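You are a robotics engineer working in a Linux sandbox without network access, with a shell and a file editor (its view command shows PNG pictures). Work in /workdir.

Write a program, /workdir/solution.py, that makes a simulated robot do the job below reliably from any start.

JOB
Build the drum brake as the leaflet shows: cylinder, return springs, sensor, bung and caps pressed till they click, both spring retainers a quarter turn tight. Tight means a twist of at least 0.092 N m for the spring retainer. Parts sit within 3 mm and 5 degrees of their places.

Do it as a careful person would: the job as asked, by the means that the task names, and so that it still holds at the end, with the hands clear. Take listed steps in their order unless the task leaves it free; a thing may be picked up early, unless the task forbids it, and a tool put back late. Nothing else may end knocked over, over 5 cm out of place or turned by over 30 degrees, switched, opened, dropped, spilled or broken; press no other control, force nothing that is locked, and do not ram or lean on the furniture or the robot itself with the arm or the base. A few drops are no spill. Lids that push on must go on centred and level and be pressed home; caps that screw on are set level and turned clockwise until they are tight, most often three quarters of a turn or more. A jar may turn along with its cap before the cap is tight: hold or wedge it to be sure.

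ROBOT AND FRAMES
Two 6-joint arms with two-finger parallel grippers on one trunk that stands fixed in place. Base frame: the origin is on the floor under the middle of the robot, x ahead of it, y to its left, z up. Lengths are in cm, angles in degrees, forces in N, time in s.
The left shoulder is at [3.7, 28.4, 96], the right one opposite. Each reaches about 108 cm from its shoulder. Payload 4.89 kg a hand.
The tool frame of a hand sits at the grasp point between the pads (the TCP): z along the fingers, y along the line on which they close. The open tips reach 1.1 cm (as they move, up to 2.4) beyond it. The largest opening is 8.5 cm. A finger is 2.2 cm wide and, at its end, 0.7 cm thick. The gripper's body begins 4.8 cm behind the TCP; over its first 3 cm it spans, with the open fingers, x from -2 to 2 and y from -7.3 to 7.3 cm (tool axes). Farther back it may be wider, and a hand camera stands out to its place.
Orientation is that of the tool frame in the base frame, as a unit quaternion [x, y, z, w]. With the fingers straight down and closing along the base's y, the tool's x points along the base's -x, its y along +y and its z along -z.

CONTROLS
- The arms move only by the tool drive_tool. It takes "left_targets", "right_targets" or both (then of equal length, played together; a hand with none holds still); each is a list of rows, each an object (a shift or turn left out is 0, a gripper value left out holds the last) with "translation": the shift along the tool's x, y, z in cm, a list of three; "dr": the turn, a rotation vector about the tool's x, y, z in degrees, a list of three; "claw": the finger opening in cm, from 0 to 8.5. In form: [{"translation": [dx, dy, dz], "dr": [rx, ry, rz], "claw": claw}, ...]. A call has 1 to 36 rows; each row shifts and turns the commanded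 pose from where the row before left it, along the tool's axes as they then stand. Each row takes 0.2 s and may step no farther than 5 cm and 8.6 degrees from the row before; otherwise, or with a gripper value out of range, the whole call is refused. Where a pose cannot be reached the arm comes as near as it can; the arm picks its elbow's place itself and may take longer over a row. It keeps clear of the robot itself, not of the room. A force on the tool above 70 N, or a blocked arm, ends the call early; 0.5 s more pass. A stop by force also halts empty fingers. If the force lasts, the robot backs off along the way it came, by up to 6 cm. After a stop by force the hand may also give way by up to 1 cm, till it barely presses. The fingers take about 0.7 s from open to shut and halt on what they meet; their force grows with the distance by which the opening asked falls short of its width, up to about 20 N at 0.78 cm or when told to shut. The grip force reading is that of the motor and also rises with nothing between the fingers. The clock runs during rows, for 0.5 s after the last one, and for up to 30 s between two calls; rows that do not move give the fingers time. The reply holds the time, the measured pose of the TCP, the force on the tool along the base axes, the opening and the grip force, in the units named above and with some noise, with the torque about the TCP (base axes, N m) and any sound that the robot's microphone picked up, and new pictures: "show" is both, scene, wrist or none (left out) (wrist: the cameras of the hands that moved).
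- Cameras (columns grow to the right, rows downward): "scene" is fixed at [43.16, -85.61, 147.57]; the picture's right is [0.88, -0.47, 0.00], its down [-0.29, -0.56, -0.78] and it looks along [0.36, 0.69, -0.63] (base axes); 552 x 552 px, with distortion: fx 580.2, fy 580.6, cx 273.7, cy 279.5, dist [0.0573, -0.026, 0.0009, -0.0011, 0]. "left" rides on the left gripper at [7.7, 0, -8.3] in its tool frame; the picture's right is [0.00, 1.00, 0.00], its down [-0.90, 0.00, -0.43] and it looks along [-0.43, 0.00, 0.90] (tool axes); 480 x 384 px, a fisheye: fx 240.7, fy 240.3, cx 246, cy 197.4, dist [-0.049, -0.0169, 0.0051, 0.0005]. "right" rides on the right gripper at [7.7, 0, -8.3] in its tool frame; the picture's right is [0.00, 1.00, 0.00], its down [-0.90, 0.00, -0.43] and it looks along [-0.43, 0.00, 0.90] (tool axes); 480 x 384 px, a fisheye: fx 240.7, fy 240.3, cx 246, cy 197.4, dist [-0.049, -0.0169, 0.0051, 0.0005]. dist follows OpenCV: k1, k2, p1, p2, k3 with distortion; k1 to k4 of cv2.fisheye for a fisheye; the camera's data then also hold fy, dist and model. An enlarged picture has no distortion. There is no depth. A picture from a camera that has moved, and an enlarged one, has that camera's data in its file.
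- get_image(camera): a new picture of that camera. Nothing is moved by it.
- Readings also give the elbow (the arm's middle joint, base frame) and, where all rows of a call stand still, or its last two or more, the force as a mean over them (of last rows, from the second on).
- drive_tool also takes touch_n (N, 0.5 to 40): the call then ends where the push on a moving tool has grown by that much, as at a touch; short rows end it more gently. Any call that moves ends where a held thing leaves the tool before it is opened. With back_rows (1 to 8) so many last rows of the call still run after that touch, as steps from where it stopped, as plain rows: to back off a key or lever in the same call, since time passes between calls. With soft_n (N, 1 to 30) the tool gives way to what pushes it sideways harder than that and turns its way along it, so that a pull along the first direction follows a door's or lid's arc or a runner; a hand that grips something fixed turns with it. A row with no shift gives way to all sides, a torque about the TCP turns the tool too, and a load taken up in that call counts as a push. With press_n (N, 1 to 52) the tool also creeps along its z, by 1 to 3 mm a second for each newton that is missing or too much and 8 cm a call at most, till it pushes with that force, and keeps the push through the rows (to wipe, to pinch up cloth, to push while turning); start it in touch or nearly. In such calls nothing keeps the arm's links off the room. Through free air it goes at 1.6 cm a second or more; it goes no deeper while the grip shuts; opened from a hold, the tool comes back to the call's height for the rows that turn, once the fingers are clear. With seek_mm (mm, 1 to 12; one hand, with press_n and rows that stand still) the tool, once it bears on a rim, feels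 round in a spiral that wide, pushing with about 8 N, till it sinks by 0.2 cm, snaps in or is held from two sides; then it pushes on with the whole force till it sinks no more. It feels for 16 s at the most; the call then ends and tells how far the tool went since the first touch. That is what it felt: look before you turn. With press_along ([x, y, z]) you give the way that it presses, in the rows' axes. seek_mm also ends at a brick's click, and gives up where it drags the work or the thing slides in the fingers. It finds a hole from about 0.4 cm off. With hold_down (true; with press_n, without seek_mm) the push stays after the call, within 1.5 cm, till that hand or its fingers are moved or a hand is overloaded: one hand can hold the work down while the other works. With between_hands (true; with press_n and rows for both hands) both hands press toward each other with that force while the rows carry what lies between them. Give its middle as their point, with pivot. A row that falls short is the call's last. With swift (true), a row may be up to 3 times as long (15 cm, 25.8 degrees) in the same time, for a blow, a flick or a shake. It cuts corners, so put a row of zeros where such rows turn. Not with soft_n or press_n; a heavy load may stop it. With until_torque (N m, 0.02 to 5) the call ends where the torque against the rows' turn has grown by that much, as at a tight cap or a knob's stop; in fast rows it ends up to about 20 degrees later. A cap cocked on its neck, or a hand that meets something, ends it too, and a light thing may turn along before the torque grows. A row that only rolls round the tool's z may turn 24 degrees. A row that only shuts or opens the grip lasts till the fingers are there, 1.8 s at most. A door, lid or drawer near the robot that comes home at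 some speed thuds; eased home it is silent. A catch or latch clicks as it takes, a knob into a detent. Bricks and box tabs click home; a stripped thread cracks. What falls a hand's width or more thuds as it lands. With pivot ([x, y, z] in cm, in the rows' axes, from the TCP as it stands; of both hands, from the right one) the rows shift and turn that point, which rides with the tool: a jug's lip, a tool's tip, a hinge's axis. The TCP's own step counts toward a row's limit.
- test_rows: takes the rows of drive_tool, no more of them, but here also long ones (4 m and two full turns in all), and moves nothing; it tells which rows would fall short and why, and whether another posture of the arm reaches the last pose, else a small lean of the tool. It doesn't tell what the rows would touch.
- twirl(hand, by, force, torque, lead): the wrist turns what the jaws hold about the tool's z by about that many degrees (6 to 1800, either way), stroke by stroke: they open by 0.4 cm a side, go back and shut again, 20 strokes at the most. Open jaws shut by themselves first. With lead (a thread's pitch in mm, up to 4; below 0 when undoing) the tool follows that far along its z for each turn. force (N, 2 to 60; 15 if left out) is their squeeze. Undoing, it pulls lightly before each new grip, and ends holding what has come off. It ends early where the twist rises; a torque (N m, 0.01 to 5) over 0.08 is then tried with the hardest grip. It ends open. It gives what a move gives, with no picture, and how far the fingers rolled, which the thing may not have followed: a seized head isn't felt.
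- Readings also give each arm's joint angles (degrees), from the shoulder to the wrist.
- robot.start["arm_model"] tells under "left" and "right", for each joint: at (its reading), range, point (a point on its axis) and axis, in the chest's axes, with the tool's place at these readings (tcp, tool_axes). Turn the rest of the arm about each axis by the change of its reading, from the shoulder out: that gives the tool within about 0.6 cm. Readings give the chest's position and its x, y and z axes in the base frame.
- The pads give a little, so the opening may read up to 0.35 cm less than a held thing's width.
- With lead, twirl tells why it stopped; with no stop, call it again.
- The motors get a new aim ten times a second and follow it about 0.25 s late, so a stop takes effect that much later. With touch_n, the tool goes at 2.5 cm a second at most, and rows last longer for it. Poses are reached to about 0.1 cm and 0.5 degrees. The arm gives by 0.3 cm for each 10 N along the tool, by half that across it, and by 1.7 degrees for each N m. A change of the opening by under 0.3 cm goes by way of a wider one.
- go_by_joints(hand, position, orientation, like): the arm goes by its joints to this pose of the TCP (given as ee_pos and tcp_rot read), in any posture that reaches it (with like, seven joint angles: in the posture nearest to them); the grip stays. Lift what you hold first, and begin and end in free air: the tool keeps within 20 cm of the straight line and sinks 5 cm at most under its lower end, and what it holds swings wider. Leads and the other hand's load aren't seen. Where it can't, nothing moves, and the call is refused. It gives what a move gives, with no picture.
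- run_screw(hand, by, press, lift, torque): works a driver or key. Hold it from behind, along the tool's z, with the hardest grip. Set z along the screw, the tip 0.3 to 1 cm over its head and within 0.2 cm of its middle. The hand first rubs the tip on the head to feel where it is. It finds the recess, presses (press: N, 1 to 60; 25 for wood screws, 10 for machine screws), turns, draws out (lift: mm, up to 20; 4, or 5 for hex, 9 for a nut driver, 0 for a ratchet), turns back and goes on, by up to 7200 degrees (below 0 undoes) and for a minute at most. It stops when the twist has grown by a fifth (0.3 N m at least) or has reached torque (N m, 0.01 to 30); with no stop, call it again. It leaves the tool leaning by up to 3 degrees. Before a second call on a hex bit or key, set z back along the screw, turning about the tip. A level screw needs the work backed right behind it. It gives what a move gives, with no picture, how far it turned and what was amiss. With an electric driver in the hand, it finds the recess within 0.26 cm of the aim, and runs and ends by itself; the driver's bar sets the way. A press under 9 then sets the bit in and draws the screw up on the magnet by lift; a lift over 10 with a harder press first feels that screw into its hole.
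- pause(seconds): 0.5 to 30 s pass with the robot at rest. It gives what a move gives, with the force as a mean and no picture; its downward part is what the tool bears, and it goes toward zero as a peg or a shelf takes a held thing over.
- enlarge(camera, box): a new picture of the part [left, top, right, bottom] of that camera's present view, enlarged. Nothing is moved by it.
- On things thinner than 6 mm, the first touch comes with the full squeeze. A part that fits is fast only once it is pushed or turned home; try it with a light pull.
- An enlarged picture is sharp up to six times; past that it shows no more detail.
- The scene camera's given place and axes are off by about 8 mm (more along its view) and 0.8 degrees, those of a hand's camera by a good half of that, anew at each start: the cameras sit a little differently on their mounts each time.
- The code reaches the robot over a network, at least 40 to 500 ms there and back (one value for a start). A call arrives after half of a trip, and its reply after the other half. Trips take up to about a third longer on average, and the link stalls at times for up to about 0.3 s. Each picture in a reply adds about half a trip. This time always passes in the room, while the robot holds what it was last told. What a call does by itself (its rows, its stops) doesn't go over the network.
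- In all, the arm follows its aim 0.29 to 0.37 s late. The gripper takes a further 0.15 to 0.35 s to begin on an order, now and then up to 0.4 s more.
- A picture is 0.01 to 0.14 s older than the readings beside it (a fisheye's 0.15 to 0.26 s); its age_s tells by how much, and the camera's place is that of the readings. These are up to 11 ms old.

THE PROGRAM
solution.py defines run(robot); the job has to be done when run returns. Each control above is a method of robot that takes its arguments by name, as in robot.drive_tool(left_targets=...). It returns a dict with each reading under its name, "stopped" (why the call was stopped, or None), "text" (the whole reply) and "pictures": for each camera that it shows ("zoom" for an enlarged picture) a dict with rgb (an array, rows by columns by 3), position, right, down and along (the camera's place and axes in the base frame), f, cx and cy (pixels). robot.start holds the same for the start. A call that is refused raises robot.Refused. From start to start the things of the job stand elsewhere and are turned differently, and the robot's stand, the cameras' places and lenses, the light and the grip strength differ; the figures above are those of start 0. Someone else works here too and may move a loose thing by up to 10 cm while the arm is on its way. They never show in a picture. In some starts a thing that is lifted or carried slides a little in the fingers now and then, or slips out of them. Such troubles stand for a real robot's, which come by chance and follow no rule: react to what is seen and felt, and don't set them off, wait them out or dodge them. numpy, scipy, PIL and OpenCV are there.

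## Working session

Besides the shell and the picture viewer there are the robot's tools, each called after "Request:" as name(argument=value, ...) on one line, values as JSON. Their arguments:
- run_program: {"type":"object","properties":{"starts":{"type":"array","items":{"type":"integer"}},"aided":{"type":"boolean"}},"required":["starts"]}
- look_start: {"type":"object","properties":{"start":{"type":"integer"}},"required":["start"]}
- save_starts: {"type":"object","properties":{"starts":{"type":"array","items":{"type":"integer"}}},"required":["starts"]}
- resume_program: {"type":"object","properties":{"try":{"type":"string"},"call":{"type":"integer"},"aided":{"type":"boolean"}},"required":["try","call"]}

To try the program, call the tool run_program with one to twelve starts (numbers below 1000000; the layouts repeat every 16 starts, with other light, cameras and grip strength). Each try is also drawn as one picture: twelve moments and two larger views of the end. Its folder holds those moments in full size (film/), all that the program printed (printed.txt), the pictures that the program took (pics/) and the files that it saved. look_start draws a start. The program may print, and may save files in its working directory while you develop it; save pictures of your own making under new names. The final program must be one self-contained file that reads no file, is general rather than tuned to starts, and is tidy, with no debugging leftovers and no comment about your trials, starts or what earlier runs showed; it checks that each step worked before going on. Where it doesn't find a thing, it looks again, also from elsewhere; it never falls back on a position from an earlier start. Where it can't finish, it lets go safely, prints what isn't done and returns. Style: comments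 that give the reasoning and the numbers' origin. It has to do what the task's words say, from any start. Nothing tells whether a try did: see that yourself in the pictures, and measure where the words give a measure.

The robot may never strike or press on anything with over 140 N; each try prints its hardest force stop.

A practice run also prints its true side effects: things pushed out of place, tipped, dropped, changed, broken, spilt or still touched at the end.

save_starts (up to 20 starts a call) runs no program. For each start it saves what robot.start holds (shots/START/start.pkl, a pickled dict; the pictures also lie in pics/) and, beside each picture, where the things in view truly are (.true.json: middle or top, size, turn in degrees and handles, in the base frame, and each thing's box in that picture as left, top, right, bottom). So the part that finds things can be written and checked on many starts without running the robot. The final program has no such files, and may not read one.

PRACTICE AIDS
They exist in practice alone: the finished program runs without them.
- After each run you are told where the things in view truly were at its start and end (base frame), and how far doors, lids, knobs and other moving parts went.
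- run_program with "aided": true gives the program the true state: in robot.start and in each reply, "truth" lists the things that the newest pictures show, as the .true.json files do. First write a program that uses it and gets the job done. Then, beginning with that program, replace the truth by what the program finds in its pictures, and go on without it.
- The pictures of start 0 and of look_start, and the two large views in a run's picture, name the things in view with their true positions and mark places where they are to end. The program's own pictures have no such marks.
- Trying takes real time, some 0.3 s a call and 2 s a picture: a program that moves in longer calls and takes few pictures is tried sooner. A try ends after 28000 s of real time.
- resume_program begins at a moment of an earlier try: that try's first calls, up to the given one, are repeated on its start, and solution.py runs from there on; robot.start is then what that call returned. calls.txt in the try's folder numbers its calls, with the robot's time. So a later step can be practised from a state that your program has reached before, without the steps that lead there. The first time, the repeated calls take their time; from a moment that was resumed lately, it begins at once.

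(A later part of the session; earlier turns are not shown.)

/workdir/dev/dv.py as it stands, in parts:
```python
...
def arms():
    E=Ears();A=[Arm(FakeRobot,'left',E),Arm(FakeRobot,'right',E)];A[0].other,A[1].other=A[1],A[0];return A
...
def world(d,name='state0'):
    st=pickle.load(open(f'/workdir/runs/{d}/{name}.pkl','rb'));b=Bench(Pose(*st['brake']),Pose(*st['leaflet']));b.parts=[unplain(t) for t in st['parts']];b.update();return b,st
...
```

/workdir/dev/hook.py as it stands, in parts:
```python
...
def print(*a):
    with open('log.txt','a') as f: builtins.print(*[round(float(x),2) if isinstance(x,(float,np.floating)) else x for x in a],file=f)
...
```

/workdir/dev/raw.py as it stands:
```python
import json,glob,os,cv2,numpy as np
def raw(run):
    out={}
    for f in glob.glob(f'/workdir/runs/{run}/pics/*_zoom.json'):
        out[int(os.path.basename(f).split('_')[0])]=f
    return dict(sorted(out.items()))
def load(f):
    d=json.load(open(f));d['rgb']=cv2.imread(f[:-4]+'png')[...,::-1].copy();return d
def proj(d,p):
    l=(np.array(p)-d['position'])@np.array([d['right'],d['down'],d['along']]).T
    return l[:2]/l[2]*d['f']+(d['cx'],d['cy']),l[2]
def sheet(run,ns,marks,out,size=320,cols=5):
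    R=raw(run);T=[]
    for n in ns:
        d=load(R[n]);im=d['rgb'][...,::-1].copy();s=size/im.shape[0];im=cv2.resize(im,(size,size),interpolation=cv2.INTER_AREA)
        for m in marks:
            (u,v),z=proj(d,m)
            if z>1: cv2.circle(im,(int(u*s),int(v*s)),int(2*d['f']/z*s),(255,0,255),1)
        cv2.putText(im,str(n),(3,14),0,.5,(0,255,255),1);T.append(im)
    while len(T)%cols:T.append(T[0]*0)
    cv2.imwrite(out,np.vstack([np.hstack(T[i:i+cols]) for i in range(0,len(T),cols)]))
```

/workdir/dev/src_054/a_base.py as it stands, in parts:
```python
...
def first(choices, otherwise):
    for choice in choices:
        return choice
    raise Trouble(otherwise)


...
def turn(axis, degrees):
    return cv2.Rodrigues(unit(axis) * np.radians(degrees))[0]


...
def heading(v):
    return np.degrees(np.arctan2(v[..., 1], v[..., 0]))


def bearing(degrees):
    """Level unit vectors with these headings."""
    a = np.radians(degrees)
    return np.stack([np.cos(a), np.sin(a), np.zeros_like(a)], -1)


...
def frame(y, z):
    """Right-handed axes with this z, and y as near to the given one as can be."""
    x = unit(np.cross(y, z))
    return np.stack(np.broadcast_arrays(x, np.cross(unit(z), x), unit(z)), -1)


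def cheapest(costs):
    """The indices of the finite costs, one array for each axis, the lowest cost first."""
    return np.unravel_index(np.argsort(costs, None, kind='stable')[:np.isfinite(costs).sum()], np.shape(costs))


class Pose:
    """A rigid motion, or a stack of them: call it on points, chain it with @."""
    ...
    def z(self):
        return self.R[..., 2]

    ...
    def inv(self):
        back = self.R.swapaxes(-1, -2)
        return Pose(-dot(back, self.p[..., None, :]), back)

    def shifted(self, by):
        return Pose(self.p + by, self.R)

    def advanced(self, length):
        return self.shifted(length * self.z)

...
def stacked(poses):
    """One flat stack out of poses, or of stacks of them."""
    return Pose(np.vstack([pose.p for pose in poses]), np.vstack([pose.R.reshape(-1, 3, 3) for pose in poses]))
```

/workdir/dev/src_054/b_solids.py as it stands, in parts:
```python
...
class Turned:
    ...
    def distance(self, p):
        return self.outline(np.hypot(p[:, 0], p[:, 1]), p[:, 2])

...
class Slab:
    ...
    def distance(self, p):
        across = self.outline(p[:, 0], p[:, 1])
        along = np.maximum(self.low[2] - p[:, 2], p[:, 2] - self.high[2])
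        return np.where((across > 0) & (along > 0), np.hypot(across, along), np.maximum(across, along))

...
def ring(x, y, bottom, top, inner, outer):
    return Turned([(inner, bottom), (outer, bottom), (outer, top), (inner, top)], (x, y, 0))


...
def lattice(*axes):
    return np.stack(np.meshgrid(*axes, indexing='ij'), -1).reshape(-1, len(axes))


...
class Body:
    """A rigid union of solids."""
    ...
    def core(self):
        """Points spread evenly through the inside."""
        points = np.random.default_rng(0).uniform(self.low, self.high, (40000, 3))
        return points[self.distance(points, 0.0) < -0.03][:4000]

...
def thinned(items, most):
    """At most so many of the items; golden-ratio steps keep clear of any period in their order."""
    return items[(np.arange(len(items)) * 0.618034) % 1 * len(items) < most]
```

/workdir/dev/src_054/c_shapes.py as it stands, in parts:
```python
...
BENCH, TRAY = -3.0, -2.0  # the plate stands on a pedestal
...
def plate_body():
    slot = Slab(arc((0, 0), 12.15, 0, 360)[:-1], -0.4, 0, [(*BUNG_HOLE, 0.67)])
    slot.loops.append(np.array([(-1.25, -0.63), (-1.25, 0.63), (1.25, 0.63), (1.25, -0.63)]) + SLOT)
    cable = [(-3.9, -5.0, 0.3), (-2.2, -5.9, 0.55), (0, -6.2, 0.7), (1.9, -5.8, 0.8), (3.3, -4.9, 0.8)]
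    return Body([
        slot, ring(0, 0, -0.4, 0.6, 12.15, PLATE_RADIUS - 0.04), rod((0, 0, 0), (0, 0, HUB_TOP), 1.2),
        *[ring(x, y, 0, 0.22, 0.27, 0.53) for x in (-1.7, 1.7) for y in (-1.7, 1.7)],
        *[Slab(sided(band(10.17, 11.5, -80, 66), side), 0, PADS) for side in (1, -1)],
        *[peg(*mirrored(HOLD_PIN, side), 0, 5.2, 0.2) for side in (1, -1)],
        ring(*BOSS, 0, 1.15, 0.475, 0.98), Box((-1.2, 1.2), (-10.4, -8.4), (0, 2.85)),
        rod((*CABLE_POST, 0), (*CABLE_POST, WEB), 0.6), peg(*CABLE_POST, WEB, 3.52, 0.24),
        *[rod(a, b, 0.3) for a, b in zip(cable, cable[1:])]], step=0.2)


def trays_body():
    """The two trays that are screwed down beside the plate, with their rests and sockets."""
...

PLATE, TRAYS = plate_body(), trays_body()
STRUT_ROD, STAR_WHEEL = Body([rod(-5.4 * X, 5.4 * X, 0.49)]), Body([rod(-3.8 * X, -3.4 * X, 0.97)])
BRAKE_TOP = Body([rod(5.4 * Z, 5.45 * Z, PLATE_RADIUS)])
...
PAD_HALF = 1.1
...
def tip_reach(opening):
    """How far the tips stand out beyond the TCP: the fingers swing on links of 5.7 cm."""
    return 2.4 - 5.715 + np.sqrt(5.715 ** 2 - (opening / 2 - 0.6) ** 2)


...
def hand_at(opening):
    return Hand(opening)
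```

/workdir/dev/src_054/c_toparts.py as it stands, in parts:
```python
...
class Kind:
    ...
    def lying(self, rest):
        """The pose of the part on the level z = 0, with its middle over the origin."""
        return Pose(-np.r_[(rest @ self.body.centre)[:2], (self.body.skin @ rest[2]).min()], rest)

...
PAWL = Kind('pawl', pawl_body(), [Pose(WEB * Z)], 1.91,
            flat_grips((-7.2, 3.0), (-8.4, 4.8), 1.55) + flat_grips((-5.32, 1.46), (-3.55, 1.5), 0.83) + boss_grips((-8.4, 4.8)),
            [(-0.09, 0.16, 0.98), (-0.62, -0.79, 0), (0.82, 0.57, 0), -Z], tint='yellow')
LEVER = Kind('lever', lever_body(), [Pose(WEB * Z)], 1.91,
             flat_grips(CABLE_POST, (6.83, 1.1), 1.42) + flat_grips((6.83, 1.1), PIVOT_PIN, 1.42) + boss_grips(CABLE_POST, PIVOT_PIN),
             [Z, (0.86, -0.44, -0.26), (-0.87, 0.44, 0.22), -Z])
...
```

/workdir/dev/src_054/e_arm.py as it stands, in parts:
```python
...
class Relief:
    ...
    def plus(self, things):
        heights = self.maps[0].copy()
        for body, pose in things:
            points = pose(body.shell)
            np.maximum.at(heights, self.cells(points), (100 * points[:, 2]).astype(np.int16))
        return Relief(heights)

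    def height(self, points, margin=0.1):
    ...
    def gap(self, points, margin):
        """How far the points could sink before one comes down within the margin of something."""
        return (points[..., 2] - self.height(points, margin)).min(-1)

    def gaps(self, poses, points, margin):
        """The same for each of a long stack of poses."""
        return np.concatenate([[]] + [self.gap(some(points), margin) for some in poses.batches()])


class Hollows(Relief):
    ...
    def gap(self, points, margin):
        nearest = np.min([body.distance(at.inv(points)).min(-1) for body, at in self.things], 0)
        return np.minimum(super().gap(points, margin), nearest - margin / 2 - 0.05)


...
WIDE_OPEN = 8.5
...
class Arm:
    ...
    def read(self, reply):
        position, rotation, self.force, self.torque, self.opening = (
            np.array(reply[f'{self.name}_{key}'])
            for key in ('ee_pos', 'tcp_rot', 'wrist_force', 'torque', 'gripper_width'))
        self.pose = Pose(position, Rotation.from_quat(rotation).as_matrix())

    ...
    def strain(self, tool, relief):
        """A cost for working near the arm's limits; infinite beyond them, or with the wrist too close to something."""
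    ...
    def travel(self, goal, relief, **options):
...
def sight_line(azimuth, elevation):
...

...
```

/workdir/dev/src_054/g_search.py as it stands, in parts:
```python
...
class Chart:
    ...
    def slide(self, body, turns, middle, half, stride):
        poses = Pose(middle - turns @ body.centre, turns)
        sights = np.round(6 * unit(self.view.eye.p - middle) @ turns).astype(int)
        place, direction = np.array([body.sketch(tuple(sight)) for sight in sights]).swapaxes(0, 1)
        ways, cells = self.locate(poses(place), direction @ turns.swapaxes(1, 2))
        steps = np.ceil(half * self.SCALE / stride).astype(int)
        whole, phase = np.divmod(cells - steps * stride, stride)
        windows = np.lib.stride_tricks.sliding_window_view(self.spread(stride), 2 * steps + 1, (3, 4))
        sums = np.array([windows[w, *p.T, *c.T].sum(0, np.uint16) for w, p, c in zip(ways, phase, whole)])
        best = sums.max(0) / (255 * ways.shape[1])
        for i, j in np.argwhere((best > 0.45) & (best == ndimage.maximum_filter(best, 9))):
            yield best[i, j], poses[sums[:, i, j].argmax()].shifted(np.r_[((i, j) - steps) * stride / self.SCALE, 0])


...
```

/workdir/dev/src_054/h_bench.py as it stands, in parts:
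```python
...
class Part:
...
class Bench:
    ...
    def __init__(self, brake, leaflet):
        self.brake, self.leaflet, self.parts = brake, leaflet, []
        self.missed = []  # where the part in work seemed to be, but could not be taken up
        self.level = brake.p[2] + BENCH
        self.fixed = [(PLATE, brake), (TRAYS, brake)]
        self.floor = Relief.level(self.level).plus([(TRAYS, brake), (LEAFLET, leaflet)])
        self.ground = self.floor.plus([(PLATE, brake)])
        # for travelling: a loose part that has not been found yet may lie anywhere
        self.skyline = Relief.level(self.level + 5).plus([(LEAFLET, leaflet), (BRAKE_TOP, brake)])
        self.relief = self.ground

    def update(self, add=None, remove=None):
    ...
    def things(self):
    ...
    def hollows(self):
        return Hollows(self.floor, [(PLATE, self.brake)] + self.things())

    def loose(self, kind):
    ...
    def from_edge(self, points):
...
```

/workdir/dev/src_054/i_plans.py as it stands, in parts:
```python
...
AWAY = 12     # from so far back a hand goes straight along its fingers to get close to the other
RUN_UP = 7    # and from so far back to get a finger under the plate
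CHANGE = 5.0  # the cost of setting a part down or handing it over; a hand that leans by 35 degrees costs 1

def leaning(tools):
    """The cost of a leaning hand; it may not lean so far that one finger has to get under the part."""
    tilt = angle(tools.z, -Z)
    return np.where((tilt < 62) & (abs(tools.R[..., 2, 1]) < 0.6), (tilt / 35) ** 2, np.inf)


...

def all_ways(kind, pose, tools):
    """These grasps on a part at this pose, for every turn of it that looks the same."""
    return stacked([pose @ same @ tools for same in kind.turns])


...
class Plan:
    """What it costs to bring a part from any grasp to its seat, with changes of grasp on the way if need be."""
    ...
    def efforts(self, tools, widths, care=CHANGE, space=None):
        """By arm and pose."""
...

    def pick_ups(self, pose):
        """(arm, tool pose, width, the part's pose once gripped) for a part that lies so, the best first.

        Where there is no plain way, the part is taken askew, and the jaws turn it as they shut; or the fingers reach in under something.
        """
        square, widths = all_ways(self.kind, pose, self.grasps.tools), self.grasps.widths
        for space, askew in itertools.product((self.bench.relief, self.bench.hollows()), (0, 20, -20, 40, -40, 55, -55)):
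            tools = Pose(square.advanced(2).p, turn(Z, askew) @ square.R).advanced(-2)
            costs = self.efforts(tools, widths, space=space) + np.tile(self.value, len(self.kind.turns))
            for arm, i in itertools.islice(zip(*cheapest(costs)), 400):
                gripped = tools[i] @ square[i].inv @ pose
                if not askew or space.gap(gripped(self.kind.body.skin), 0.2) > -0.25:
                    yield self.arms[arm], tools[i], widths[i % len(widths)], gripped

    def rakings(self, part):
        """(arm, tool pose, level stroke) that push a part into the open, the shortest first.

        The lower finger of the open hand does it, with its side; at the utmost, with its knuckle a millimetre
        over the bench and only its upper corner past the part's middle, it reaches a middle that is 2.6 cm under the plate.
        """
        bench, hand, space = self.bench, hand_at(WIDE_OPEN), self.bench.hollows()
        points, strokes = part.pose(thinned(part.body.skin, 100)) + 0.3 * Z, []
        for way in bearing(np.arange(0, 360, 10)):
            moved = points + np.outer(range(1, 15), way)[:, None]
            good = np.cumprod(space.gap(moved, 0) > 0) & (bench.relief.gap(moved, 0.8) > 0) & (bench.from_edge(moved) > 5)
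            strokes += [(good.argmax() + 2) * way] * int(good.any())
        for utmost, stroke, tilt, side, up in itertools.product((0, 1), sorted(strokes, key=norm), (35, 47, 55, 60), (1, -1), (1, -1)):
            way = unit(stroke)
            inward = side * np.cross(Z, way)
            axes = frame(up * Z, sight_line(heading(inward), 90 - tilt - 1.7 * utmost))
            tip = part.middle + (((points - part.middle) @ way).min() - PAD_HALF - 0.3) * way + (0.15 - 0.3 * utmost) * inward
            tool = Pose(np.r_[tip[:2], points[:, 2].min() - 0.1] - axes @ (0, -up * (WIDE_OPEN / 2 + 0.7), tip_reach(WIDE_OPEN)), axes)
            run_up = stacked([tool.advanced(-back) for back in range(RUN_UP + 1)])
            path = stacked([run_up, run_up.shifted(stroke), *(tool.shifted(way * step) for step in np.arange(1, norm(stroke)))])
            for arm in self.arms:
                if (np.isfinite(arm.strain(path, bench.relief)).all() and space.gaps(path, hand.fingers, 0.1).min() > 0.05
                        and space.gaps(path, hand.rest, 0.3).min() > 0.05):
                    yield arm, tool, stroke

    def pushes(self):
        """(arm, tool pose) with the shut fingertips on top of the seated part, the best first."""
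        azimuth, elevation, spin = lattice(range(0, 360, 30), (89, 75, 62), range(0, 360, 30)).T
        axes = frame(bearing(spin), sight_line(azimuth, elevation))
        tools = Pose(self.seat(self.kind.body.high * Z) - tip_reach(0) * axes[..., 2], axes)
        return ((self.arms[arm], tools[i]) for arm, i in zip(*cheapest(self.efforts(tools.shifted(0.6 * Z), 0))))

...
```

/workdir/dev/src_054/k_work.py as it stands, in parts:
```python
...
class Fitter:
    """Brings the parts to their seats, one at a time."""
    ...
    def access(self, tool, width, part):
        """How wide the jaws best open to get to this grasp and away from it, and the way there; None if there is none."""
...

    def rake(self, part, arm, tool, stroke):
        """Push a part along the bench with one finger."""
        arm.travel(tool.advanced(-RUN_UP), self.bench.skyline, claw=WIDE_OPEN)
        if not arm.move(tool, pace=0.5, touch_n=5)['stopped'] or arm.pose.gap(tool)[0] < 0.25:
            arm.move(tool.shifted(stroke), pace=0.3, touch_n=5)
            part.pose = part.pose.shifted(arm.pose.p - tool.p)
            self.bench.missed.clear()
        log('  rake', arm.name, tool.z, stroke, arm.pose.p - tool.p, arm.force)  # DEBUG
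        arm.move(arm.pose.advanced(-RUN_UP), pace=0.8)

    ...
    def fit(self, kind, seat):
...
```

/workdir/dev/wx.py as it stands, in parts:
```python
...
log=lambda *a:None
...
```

View /workdir/pics/c.png

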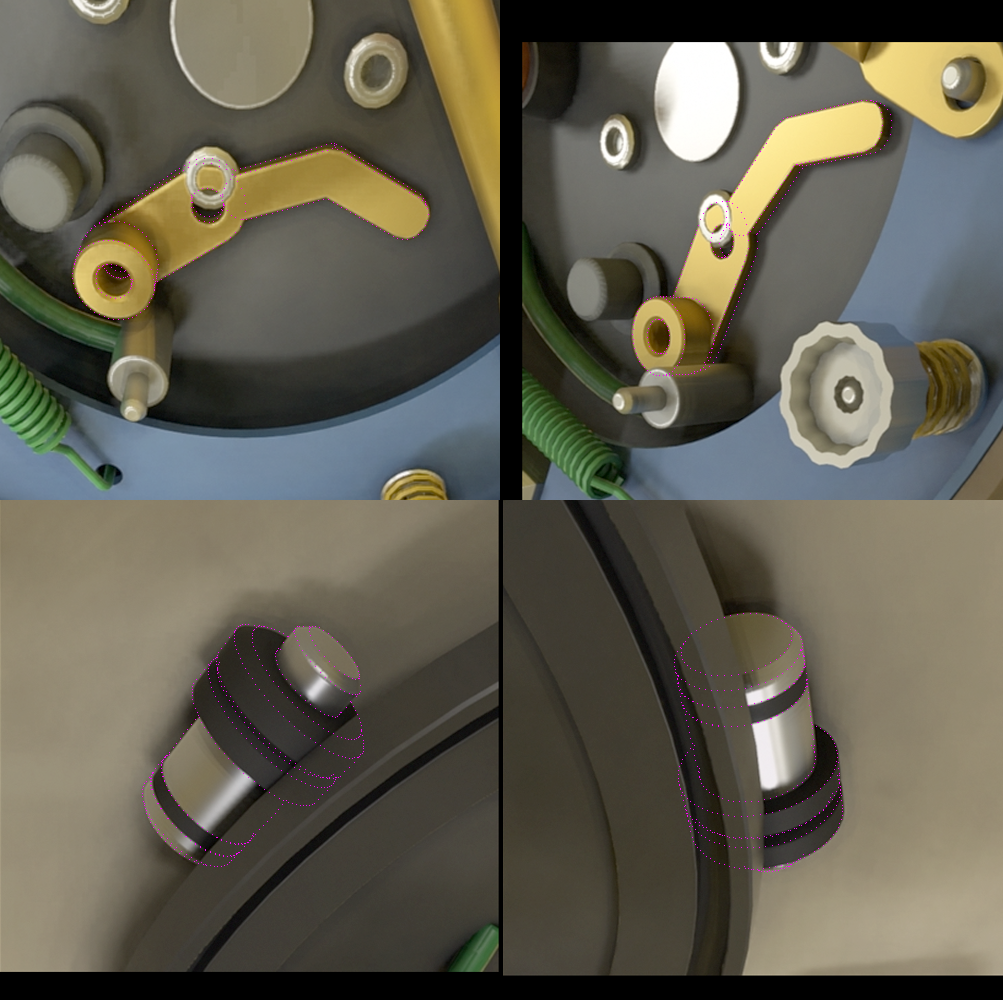

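```bash
cd /workdir && cat > dev/ev_drop.py <<'E'
from wx import *
run='048_start139';txt=open(f'/workdir/runs/{run}/log.txt').read();A=arms();cv2.setNumThreads(1)
def cases(kind,where,N):
    k=re.findall(f'^== {kind.name} (\\d+) ',txt,re.M)[-1];b,st=world(run,'state'+k);b.update(remove=b.loose(kind)[0]);rng=np.random.default_rng(1);out=[]
    bare=Body([s for s in PLATE.solids if not abs(s.high[2]-.22)<1e-6]);things=[(bare,b.brake)]+b.things();core=kind.body.core[:300]
    for _ in range(3000):
        if where=='in': at=b.brake(np.r_[rng.normal(0,3.2,2),0.0])
        else: at=b.brake.p+BENCH*Z+rng.uniform(10,13.5)*bearing(rng.uniform(60,300))
        pose=Pose(at,turn(Z,rng.uniform(0,360)))@kind.lying(kind.rests[rng.choice([0,3]) if kind in(PAWL,LEVER) else rng.integers(len(kind.rests))])
        if min(o.distance(t.inv(pose(core))).min() for o,t in things)>-0.02: out.append(Part(kind,pose.shifted(rng.normal(0,.03,3)),1))
        if len(out)==N: break
    return b,out
if __name__=='__main__':
  for job in sys.argv[2:]:
    name,where=job.split(':');kind=globals()[name];b,L=cases(kind,where,int(sys.argv[1]));F=Fitter.__new__(Fitter);F.bench=b;P=Plan(kind,b.brake@kind.seats[-1],A,b);t=time.time();res='';bad=[]
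    for p in L:
        r='.' if any(F.access(t_,w,p) for a,t_,w,g in P.pick_ups(p.pose)) else 'r' if os.environ.get('RAKE') and next(P.rakings(p),None) else 'X';res+=r
        if r=='X': bad.append(tuple(b.brake.inv(p.middle)[:2].round(1))+(round(p.pose.z[2]),))
    print(job,res,round(time.time()-t),bad[:8],flush=True)
E
cd dev; (timeout 100 python ev_drop.py 16 PAWL:in LEVER:in CAP:in RETAINER:in HOLD_DOWN:in & timeout 100 python ev_drop.py 16 SENSOR:in PISTON:in GREEN_SPRING:in PISTON:rim PAWL:rim SENSOR:rim; wait)
```

```text
SENSOR:in ................ 3 []
PISTON:in ................ 2 []
PAWL:in XX.X.X..X.X.XX.X 14 [(1.1, 2.7, -1), (1.8, 1.2, -1), (6.6, 2.1, -1), (2.9, -0.1, -1), (-1.5, 2.4, -1), (2.2, 3.9, -1), (2.1, 4.9, -1), (-4.0, 1.9, 1)]
GREEN_SPRING:in X.XX.X.XXXXXXX.. 12 [(1.1, 2.7, -1), (-0.9, -2.5, 0), (-1.4, 0.7, -1), (2.8, 1.0, -1), (0.8, 3.9, -1), (-1.5, 2.4, -1), (-0.8, 3.4, 0), (-2.2, 0.5, 1)]
LEVER:in X..XX..XXXXX...X 9 [(2.9, 1.4, -1), (6.3, 0.7, 1), (-1.5, 3.8, -1), (2.5, -2.2, 1), (-0.2, 0.8, 1), (2.9, -2.9, 1), (1.1, 3.0, 1), (-3.4, -2.9, 1)]
PISTON:rim ...X............ 5 [(10.5, -7.5, 0)]
PAWL:rim .X.XX.X.....XXXX 5 [(2.3, -11.2, -1), (-10.0, -7.6, 1), (-9.6, -7.1, 1), (5.7, -8.5, 1), (12.9, 0.6, 1), (10.0, -2.1, 1), (-4.4, -9.6, -1), (9.1, -6.7, 1)]
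SENSOR:rim XXXX..XXXXXXXX.. 10 [(-2.1, -10.9, 0), (-0.6, -11.0, 0), (-10.8, -1.6, 0), (12.0, 2.1, 0), (11.6, 1.0, 0), (9.8, -4.7, 0), (-3.5, -10.3, 0), (11.5, -0.3, 0)]
CAP:in X..XX...XX....XX 18 [(1.1, 2.7, -1), (3.2, -8.7, 1), (6.8, -3.5, 0), (-3.6, 0.6, 1), (0.8, 3.9, -1), (-2.3, 1.5, -1), (-7.9, 1.9, 1)]
RETAINER:in X..XX...XXX...XX 17 [(1.1, 2.7, -1), (3.2, -8.7, 1), (6.8, -3.5, 0), (-3.6, 0.6, 1), (0.8, 3.9, -1), (-1.5, 2.4, -1), (-2.3, 1.5, -1), (-7.9, 1.9, 1)]
HOLD_DOWN:in X...X...X.....XX 27 [(1.1, 2.7, 0), (-1.2, 6.5, 1), (-1.5, 2.4, 0), (-3.6, -3.5, 1), (-3.7, 2.6, 0)]
```

```bash
cd /workdir && python - <<'E'
import re
f='src/i_plans.py';s=open(f).read()
a=s.index("    def pick_ups(self");b=s.index("    def pushes(self")
s=s[:a]+'''    def pick_ups(self, pose):
        """(arm, tool pose, width, the part's pose once gripped) for a part that lies so, the best first.

        Where there is no plain way, the part is taken askew, and the jaws turn it as they shut; or the fingers
        reach in under something; or they make do with a smaller bite.
        """
        square, widths, skin = all_ways(self.kind, pose, self.grasps.tools), self.grasps.widths, self.kind.body.skin
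        for skimp, space, askew in itertools.product(SKIMPS, (self.bench.relief, self.bench.hollows()), (0, 20, -20, 40, -40, 55, -55)):
            tools = Pose(square.advanced(2).p, turn(Z, askew) @ square.R) @ Pose(skimp - 2 * Z)
            costs = self.efforts(tools, widths, space=space) + np.tile(self.value, len(self.kind.turns))
            for arm, i in itertools.islice(zip(*cheapest(costs)), 100 if skimp.any() else 400):
                gripped, width = tools[i] @ Pose(-skimp * (1, 0, 1)) @ square[i].inv @ pose, widths[i % len(widths)]
                if ((not askew or space.gap(gripped(skin), 0.2) > -0.25)
                        and (not skimp.any() or bites(tools[i].inv(gripped(self.kind.body.shell)), width))):
                    yield self.arms[arm], tools[i], width, gripped

    def strokes(self, part, opening):
        """(cost, opening, tool pose, level stroke) by which a finger can push the part to where it lies more in the open."""
        bench, space, fingers = self.bench, self.bench.hollows(), hand_at(opening).fingers
        points, ways = part.pose(thinned(part.body.skin, 100)), bearing(np.arange(0, 360, 10))
        which, azimuth, slant = lattice(range(len(ways)), (0, 90, -90, 180), range(len(SLANTS))).T
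        tools = stacked([behind(part, opening, ways[i], a, *SLANTS[k]) for i, a, k in zip(which, azimuth, slant)])

        def openness(moved):
            return np.mean([bench.relief.height(moved, margin) < points[:, 2].min() + 0.35 for margin in (0, 0.4, 0.8, 1.6)], (0, -1))

        going = np.arange(len(which))
        for length in np.arange(0, 15, 0.5):
            moved = points + max(length - 0.4, 0) * ways[:, None]
            going = going[((space.gap(moved, 0) > -0.17) & (bench.from_edge(moved) > 5))[which[going]]]
            for some in (hand_at(opening).corners, thinned(fingers, 300)):
                going = going[space.gaps(tools[going].shifted(length * ways[which[going]]), some, 0.1) > 0.05]
            gain = (openness(moved) - openness(points))[which]
            yield from ((0.2 * length + 0.15 * slant[i] - 10 * gain[i], opening, tools[i], length * ways[which[i]])
                        for i in going if gain[i] > 0.08)

    def rakings(self, part):
        """(arm, opening, tool pose, level stroke) that push a part into the open, the best first."""
        space, choices = self.bench.hollows(), [choice for opening in (WIDE_OPEN, 4, 0) for choice in self.strokes(part, opening)]
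        for (_, opening, tool, stroke), flip in itertools.product(sorted(choices, key=operator.itemgetter(0))[:1500], (0, 180)):
            hand, tool = hand_at(opening), tool @ Pose(R=turn(Z, flip))
            run_up = stacked([tool.advanced(-back) for back in range(RUN_UP + 1)])
            path = stacked([run_up, run_up.shifted(stroke), *(tool.shifted(stroke * share) for share in np.arange(0.125, 1, 0.125))])
            if (part.body.distance(part.pose.inv(run_up(hand.fingers))).min() > 0.05
                    and space.gaps(path, hand.rest, 0.3).min() > 0.05 and space.gaps(path, hand.fingers, 0.1).min() > 0.05):
                yield from ((arm, opening, tool, stroke) for arm in self.arms if np.isfinite(arm.strain(path, self.bench.relief)).all())

'''+s[b:]
s=s.replace('''

def leaning(tools):''','''# Shifts of a grasp, along the tool's axes, for where it just does not fit.
SKIMPS = np.array([(0, 0, 0), (0, 0, -0.08), (0, 0, -0.18), (0.3, 0, -0.08), (-0.3, 0, -0.08),
                   (0, 0.15, -0.08), (0, -0.15, -0.08), (0, 0, -0.4), (0.6, 0, -0.1), (-0.6, 0, -0.1)])
# How much a pushing finger leans, and how far its lower corner is past the part's middle. With the last,
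# its knuckle is a millimetre over the bench, and it gets to a middle that is 2.6 cm under the plate.
SLANTS = (0, -0.3), (20, -0.15), (35, 0.15), (47, 0.15), (55, 0.15), (60, 0.15), (61.7, -0.15)


def leaning(tools):''',1)
s=s.replace('''def all_ways(kind''','''def bites(points, width):
    """Whether the pads get hold of a part, given by points in the tool's frame, where it has this width."""
    between = points[(abs(points[:, 0]) < PAD_HALF - 0.1) & (points[:, 2] < tip_reach(width) - 0.1), 1]
    return min(between.max(initial=0), -between.min(initial=0)) > width / 2 - 0.08


def behind(part, opening, way, azimuth, tilt, past):
    """The tool's pose with its lower finger 2 mm over the ground and 3 mm short of pushing the part this way."""
    points, middle = part.pose(part.body.skin), part.pose(part.kind.balance)
    ahead = bearing(heading(way) + azimuth)
    axes = frame(Z + ahead, sight_line(heading(ahead), 90 - tilt))
    tip = np.r_[middle[:2], points[:, 2].min() + 0.2] + past * ahead
    tool = Pose(tip - axes @ (0, -opening / 2 - 0.7, tip_reach(opening)), axes)
    finger = hand_at(opening).fingers
    finger, aside = tool(finger[finger[:, 1] < 0.75]), abs((points - middle) @ np.cross(Z, way))
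    front = (finger[finger[:, 2] < max(points[:, 2].max(), tip[2] + 0.1)] @ way).max()
    return tool.shifted(((points[aside < aside.min() + PAD_HALF] @ way).min() - front - 0.3) * way)


def all_ways(kind''',1)
s=s.replace("RUN_UP = 7    # and from so far back to get a finger under the plate","RUN_UP = 7    # and from so far back to get a finger under something")
open(f,'w').write(s)
E
./dv <<'E'
sub('k_',"""def rake(self, part, arm, tool, stroke):
        \"\"\"Push a part along the bench with one finger.\"\"\"
        arm.travel(tool.advanced(-RUN_UP), self.bench.skyline, claw=WIDE_OPEN)""","""def rake(self, part, arm, opening, tool, stroke):
        \"\"\"Push a part along with one finger.\"\"\"
        arm.travel(tool.advanced(-RUN_UP), self.bench.skyline, claw=opening, rest=2)""")
sub('c_shapes',"""        *[ring(x, y, 0, 0.22, 0.27, 0.53) for x in (-1.7, 1.7) for y in (-1.7, 1.7)],
""","")
sub('c_shapes',"""PLATE, TRAYS = plate_body(), trays_body()
""","""BARE_PLATE, TRAYS = plate_body(), trays_body()
# The bright washers round the hub are good landmarks, but no obstacles.
PLATE = Body(BARE_PLATE.solids + [ring(x, y, 0, 0.22, 0.27, 0.53) for x in (-1.7, 1.7) for y in (-1.7, 1.7)], BARE_PLATE.step)
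""")
sub('h_',"self.floor.plus([(PLATE, brake)])","self.floor.plus([(BARE_PLATE, brake)])")
sub('h_',"[(PLATE, self.brake)] + self.things()","[(BARE_PLATE, self.brake)] + self.things()")
sub('g_',"""        sums = np.array([windows""","""        whole = np.clip(whole, 0, np.array(windows.shape[3:5]) - 1)  # in a low view, a sketch may reach beyond the chart
        sums = np.array([windows""")
E
cd dev; export RAKE=1; (timeout 150 python ev_drop.py 10 PAWL:in CAP:in SENSOR:rim  & timeout 150 python ev_drop.py 10  PISTON:rim RETAINER:in LEVER:in GREEN_SPRING:in  ; wait)
```

```text
PISTON:rim .......... 7 []
PAWL:in rX.X....X. 66 [(1.8, 1.2, -1), (6.6, 2.1, -1), (-1.5, 2.4, -1)]
RETAINER:in ...XX....X 74 [(3.2, -8.7, 1), (6.8, -3.5, 0), (0.8, 3.9, -1)]
LEVER:in ...X....X. 37 [(6.3, 0.7, 1), (-0.2, 0.8, 1)]
```

```bash
cd /workdir; ls; ls dev | head -100; wc -l src/*; cat dev/ev_rake.py; cat dev/w142.py; cat dev/wx.py; cat build
```

```text
build
dev
dv
lg
pics
runs
shots
sm
solution.py
src
start0
__pycache__
ba0.py
cal.pkl
cal0.py
cal2.pkl
cam.py
capcases.py
chk.py
close.pkl
det16.pkl
det17.pkl
det19.pkl
det21.pkl
det23.pkl
det28.pkl
det29.pkl
det30.pkl
dv.py
e_close.py
e_leads.py
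ev_carry.py
ev_drop.py
ev_insp.py
ev_insp_old.py
ev_marks.py
ev_marks2.py
ev_peer.py
ev_rake.py
ev_spots.py
fit1.py
fit2.py
fit3.py
fit4.py
hook.py
mc.py
mc0.txt
mc1.txt
med.npy
mv.py
p149.pkl
p155.pkl
raw.py
sheet.py
slips.py
solution_041.py
solution_045.py
solution_054.py
src_024
src_031
src_038
src_040
src_041
src_045
src_049
src_054
start0.pkl
start100.pkl
start101.pkl
start102.pkl
start103.pkl
start104.pkl
start105.pkl
start106.pkl
start107.pkl
start108.pkl
start125.pkl
start126.pkl
start127.pkl
start128.pkl
start129.pkl
start130.pkl
start131.pkl
start132.pkl
start133.pkl
start134.pkl
start135.pkl
start136.pkl
start137.pkl
start138.pkl
start139.pkl
start140.pkl
start142.pkl
start149.pkl
start155.pkl
start33.pkl
start34.pkl
start35.pkl
start36.pkl
start37.pkl
start38.pkl
start39.pkl
start40.pkl
start41.pkl
start42.pkl
start43.pkl
start44.pkl
start45.pkl
start46.pkl
start47.pkl
start48.pkl
   146 src/a_base.py
   255 src/b_solids.py
   158 src/c_shapes.py
   135 src/c_toparts.py
   234 src/d_vision.py
   299 src/e_arm.py
    86 src/f_calibration.py
   101 src/g_search.py
   155 src/h_bench.py
   282 src/i_plans.py
   153 src/j_eyes.py
   467 src/k_work.py
  2471 total
from w142 import *
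rng=np.random.default_rng(0)
for kind,rest in ((RETAINER,0),(HOLD_DOWN,0),(HOLD_DOWN,1)):
  P=Plan.__new__(Plan);P.bench=b;P.arms=A;P.kind=kind
  for r in (10.6,10.2,9.9,9.6):
    out=[];t=time.time()
    for az in (93,137,181,224,268):
        p=Part(kind,Pose(b.brake.p+BENCH*Z+r*bearing(az),turn(Z,rng.uniform(0,360)))@kind.lying(kind.rests[rest]),1)
        g=next(P.rakings(p),None);out.append(g and f'{g[0].name[0]}{angle(g[1].z,-Z):.0f}')
    print(kind.name,rest,r,out,round(time.time()-t),flush=True)
from dv import *
import raw as RW
log=lambda *a:None
run='049_start142';R=RW.raw(run)
FakeRobot.start=pickle.load(open('/workdir/shots/142/start.pkl','rb'));A=arms();b,st=world(run,'state519')
for a,m,c,g in zip(A,st['mounts'],st['casts'],st['given']): a.mount=Pose(*m);a.cast=c;a.given=Pose(*g);a.pose=a.home;a.outmost=a.side*b.brake.p[1]+77
b.update(remove=[p for p in b.parts if p.kind is RETAINER and p.middle[1]>-25][0])
def mk(n,arm):
    d=RW.load(R[n]);eye=Pose(d['position'],frame(d['down'],d['along']));tool=eye@arm.given.inv;v=View(d,tool@arm.mount);v.tool=tool;v.cast=arm.cast;v.screens=[(hand_at(8.5).body,tool)];return v
E=Eyes.__new__(Eyes);E.arms=A;E.bench=b
T=Part(RETAINER,Pose([72.2,-11.9,b.level]),1)
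from dv import *
import raw as RW
log=lambda *a:None
class W:
  def __init__(s,run,like,step,nth=0):
    s.run=run;n=int(run.split('start')[1]);s.R=R=RW.raw(run)
    calls=[l.split() for l in open(f'/workdir/runs/{run}/calls.txt')];s.M=dict(zip(R,[int(c[0]) for c in calls if c[-1]=='enlarge']))
    S=FakeRobot.start=pickle.load(open(f'/workdir/shots/{n}/start.pkl','rb'));pickle.dump(S,open(f'/workdir/dev/start{n}.pkl','wb'))
    k=re.findall(f'^== {step} (\\d+) ',open(f'/workdir/runs/{like}/log.txt').read(),re.M)[nth]
    s.A=A=arms();b,st=world(like,'state'+k)
    for a in A:a.given=a.mount
    f=f'/workdir/runs/{run}/stateX.pkl'
    if not os.path.exists(f):
        fits=[]
        for i,n in enumerate(list(R)[1:15]):
            a=A[i//7];v=s.mk(n,a);hub=find_hub(v,b.brake.p,4)
            if hub is None: continue
            F=Fit(PLATE,Pose(hub,b.brake.R),[v],(0.9,.4,.15,.08),most=900);fits+=[(a,v,F)]*int(F.score>.4)
        m,br=calibrate(A,b.brake,fits,b.brake.p[2]);print(len(fits),br.p,b.brake.p);sw=list(R)[15:27]
        st.update(mounts=[(m[a].p,m[a].R) for a in A],casts=[np.median([chroma(RW.load(R[n])['rgb'][::9,::9]) for n in own],(0,1,2)) for own in (sw[:6],sw[6:])],brake=(br.p,br.R))
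        pickle.dump(st,open(f,'wb'))
    s.b,s.st=world(run,'stateX')
    for a,m,c in zip(A,s.st['mounts'],s.st['casts']): a.mount=Pose(*m);a.cast=c;a.pose=a.home;a.outmost=a.side*b.brake.p[1]+77
    s.E=E=Eyes.__new__(Eyes);E.arms=A;E.bench=s.b;s.F=F=Fitter.__new__(Fitter);F.bench=s.b;F.arms=A;F.eyes=E;F.tried=[]
  def mk(s,n,arm):
    d=RW.load(s.R[n]);eye=Pose(d['position'],frame(d['down'],d['along']));tool=eye@arm.given.inv;v=View(d,tool@arm.mount);v.tool=tool;v.cast=arm.cast;v.screens=[(hand_at(8.5).body,tool)];return v
  def view(s,n):
    return max((s.mk(n,a) for a in s.A),key=lambda v:Fit(PLATE,s.b.brake,[v],(0.15,),s.b.things(),(s.b.brake,np.eye(3),(.001,)*6),most=900).score)
#!/bin/bash
# ./build -> final solution.py ; ./build dev -> logging wrapper
cd /workdir
if [ "$1" = dev ]; then
printf "RESUME=${2:-None};STOP='${3:-none}'\nexec(open('/workdir/dev/hook.py').read())\nexec(open('/workdir/dev/t_build.py').read())\n" > solution.py
else
python - <<'P'
import glob,re
s=''.join(open(f).read() for f in sorted(glob.glob('src/*.py')))
s=''.join(l for l in s.splitlines(True) if not l.rstrip().endswith('# DEBUG'))
s=re.sub(r'\n\n\n+( +\S)',r'\n\n\1',s);s=re.sub(r'\n{4,}','\n\n\n',s)
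open('solution.py','w').write(s);compile(s,'s','exec');print(len(s.splitlines()),'lines; longest',max(map(len,s.splitlines())))
P
fi
```

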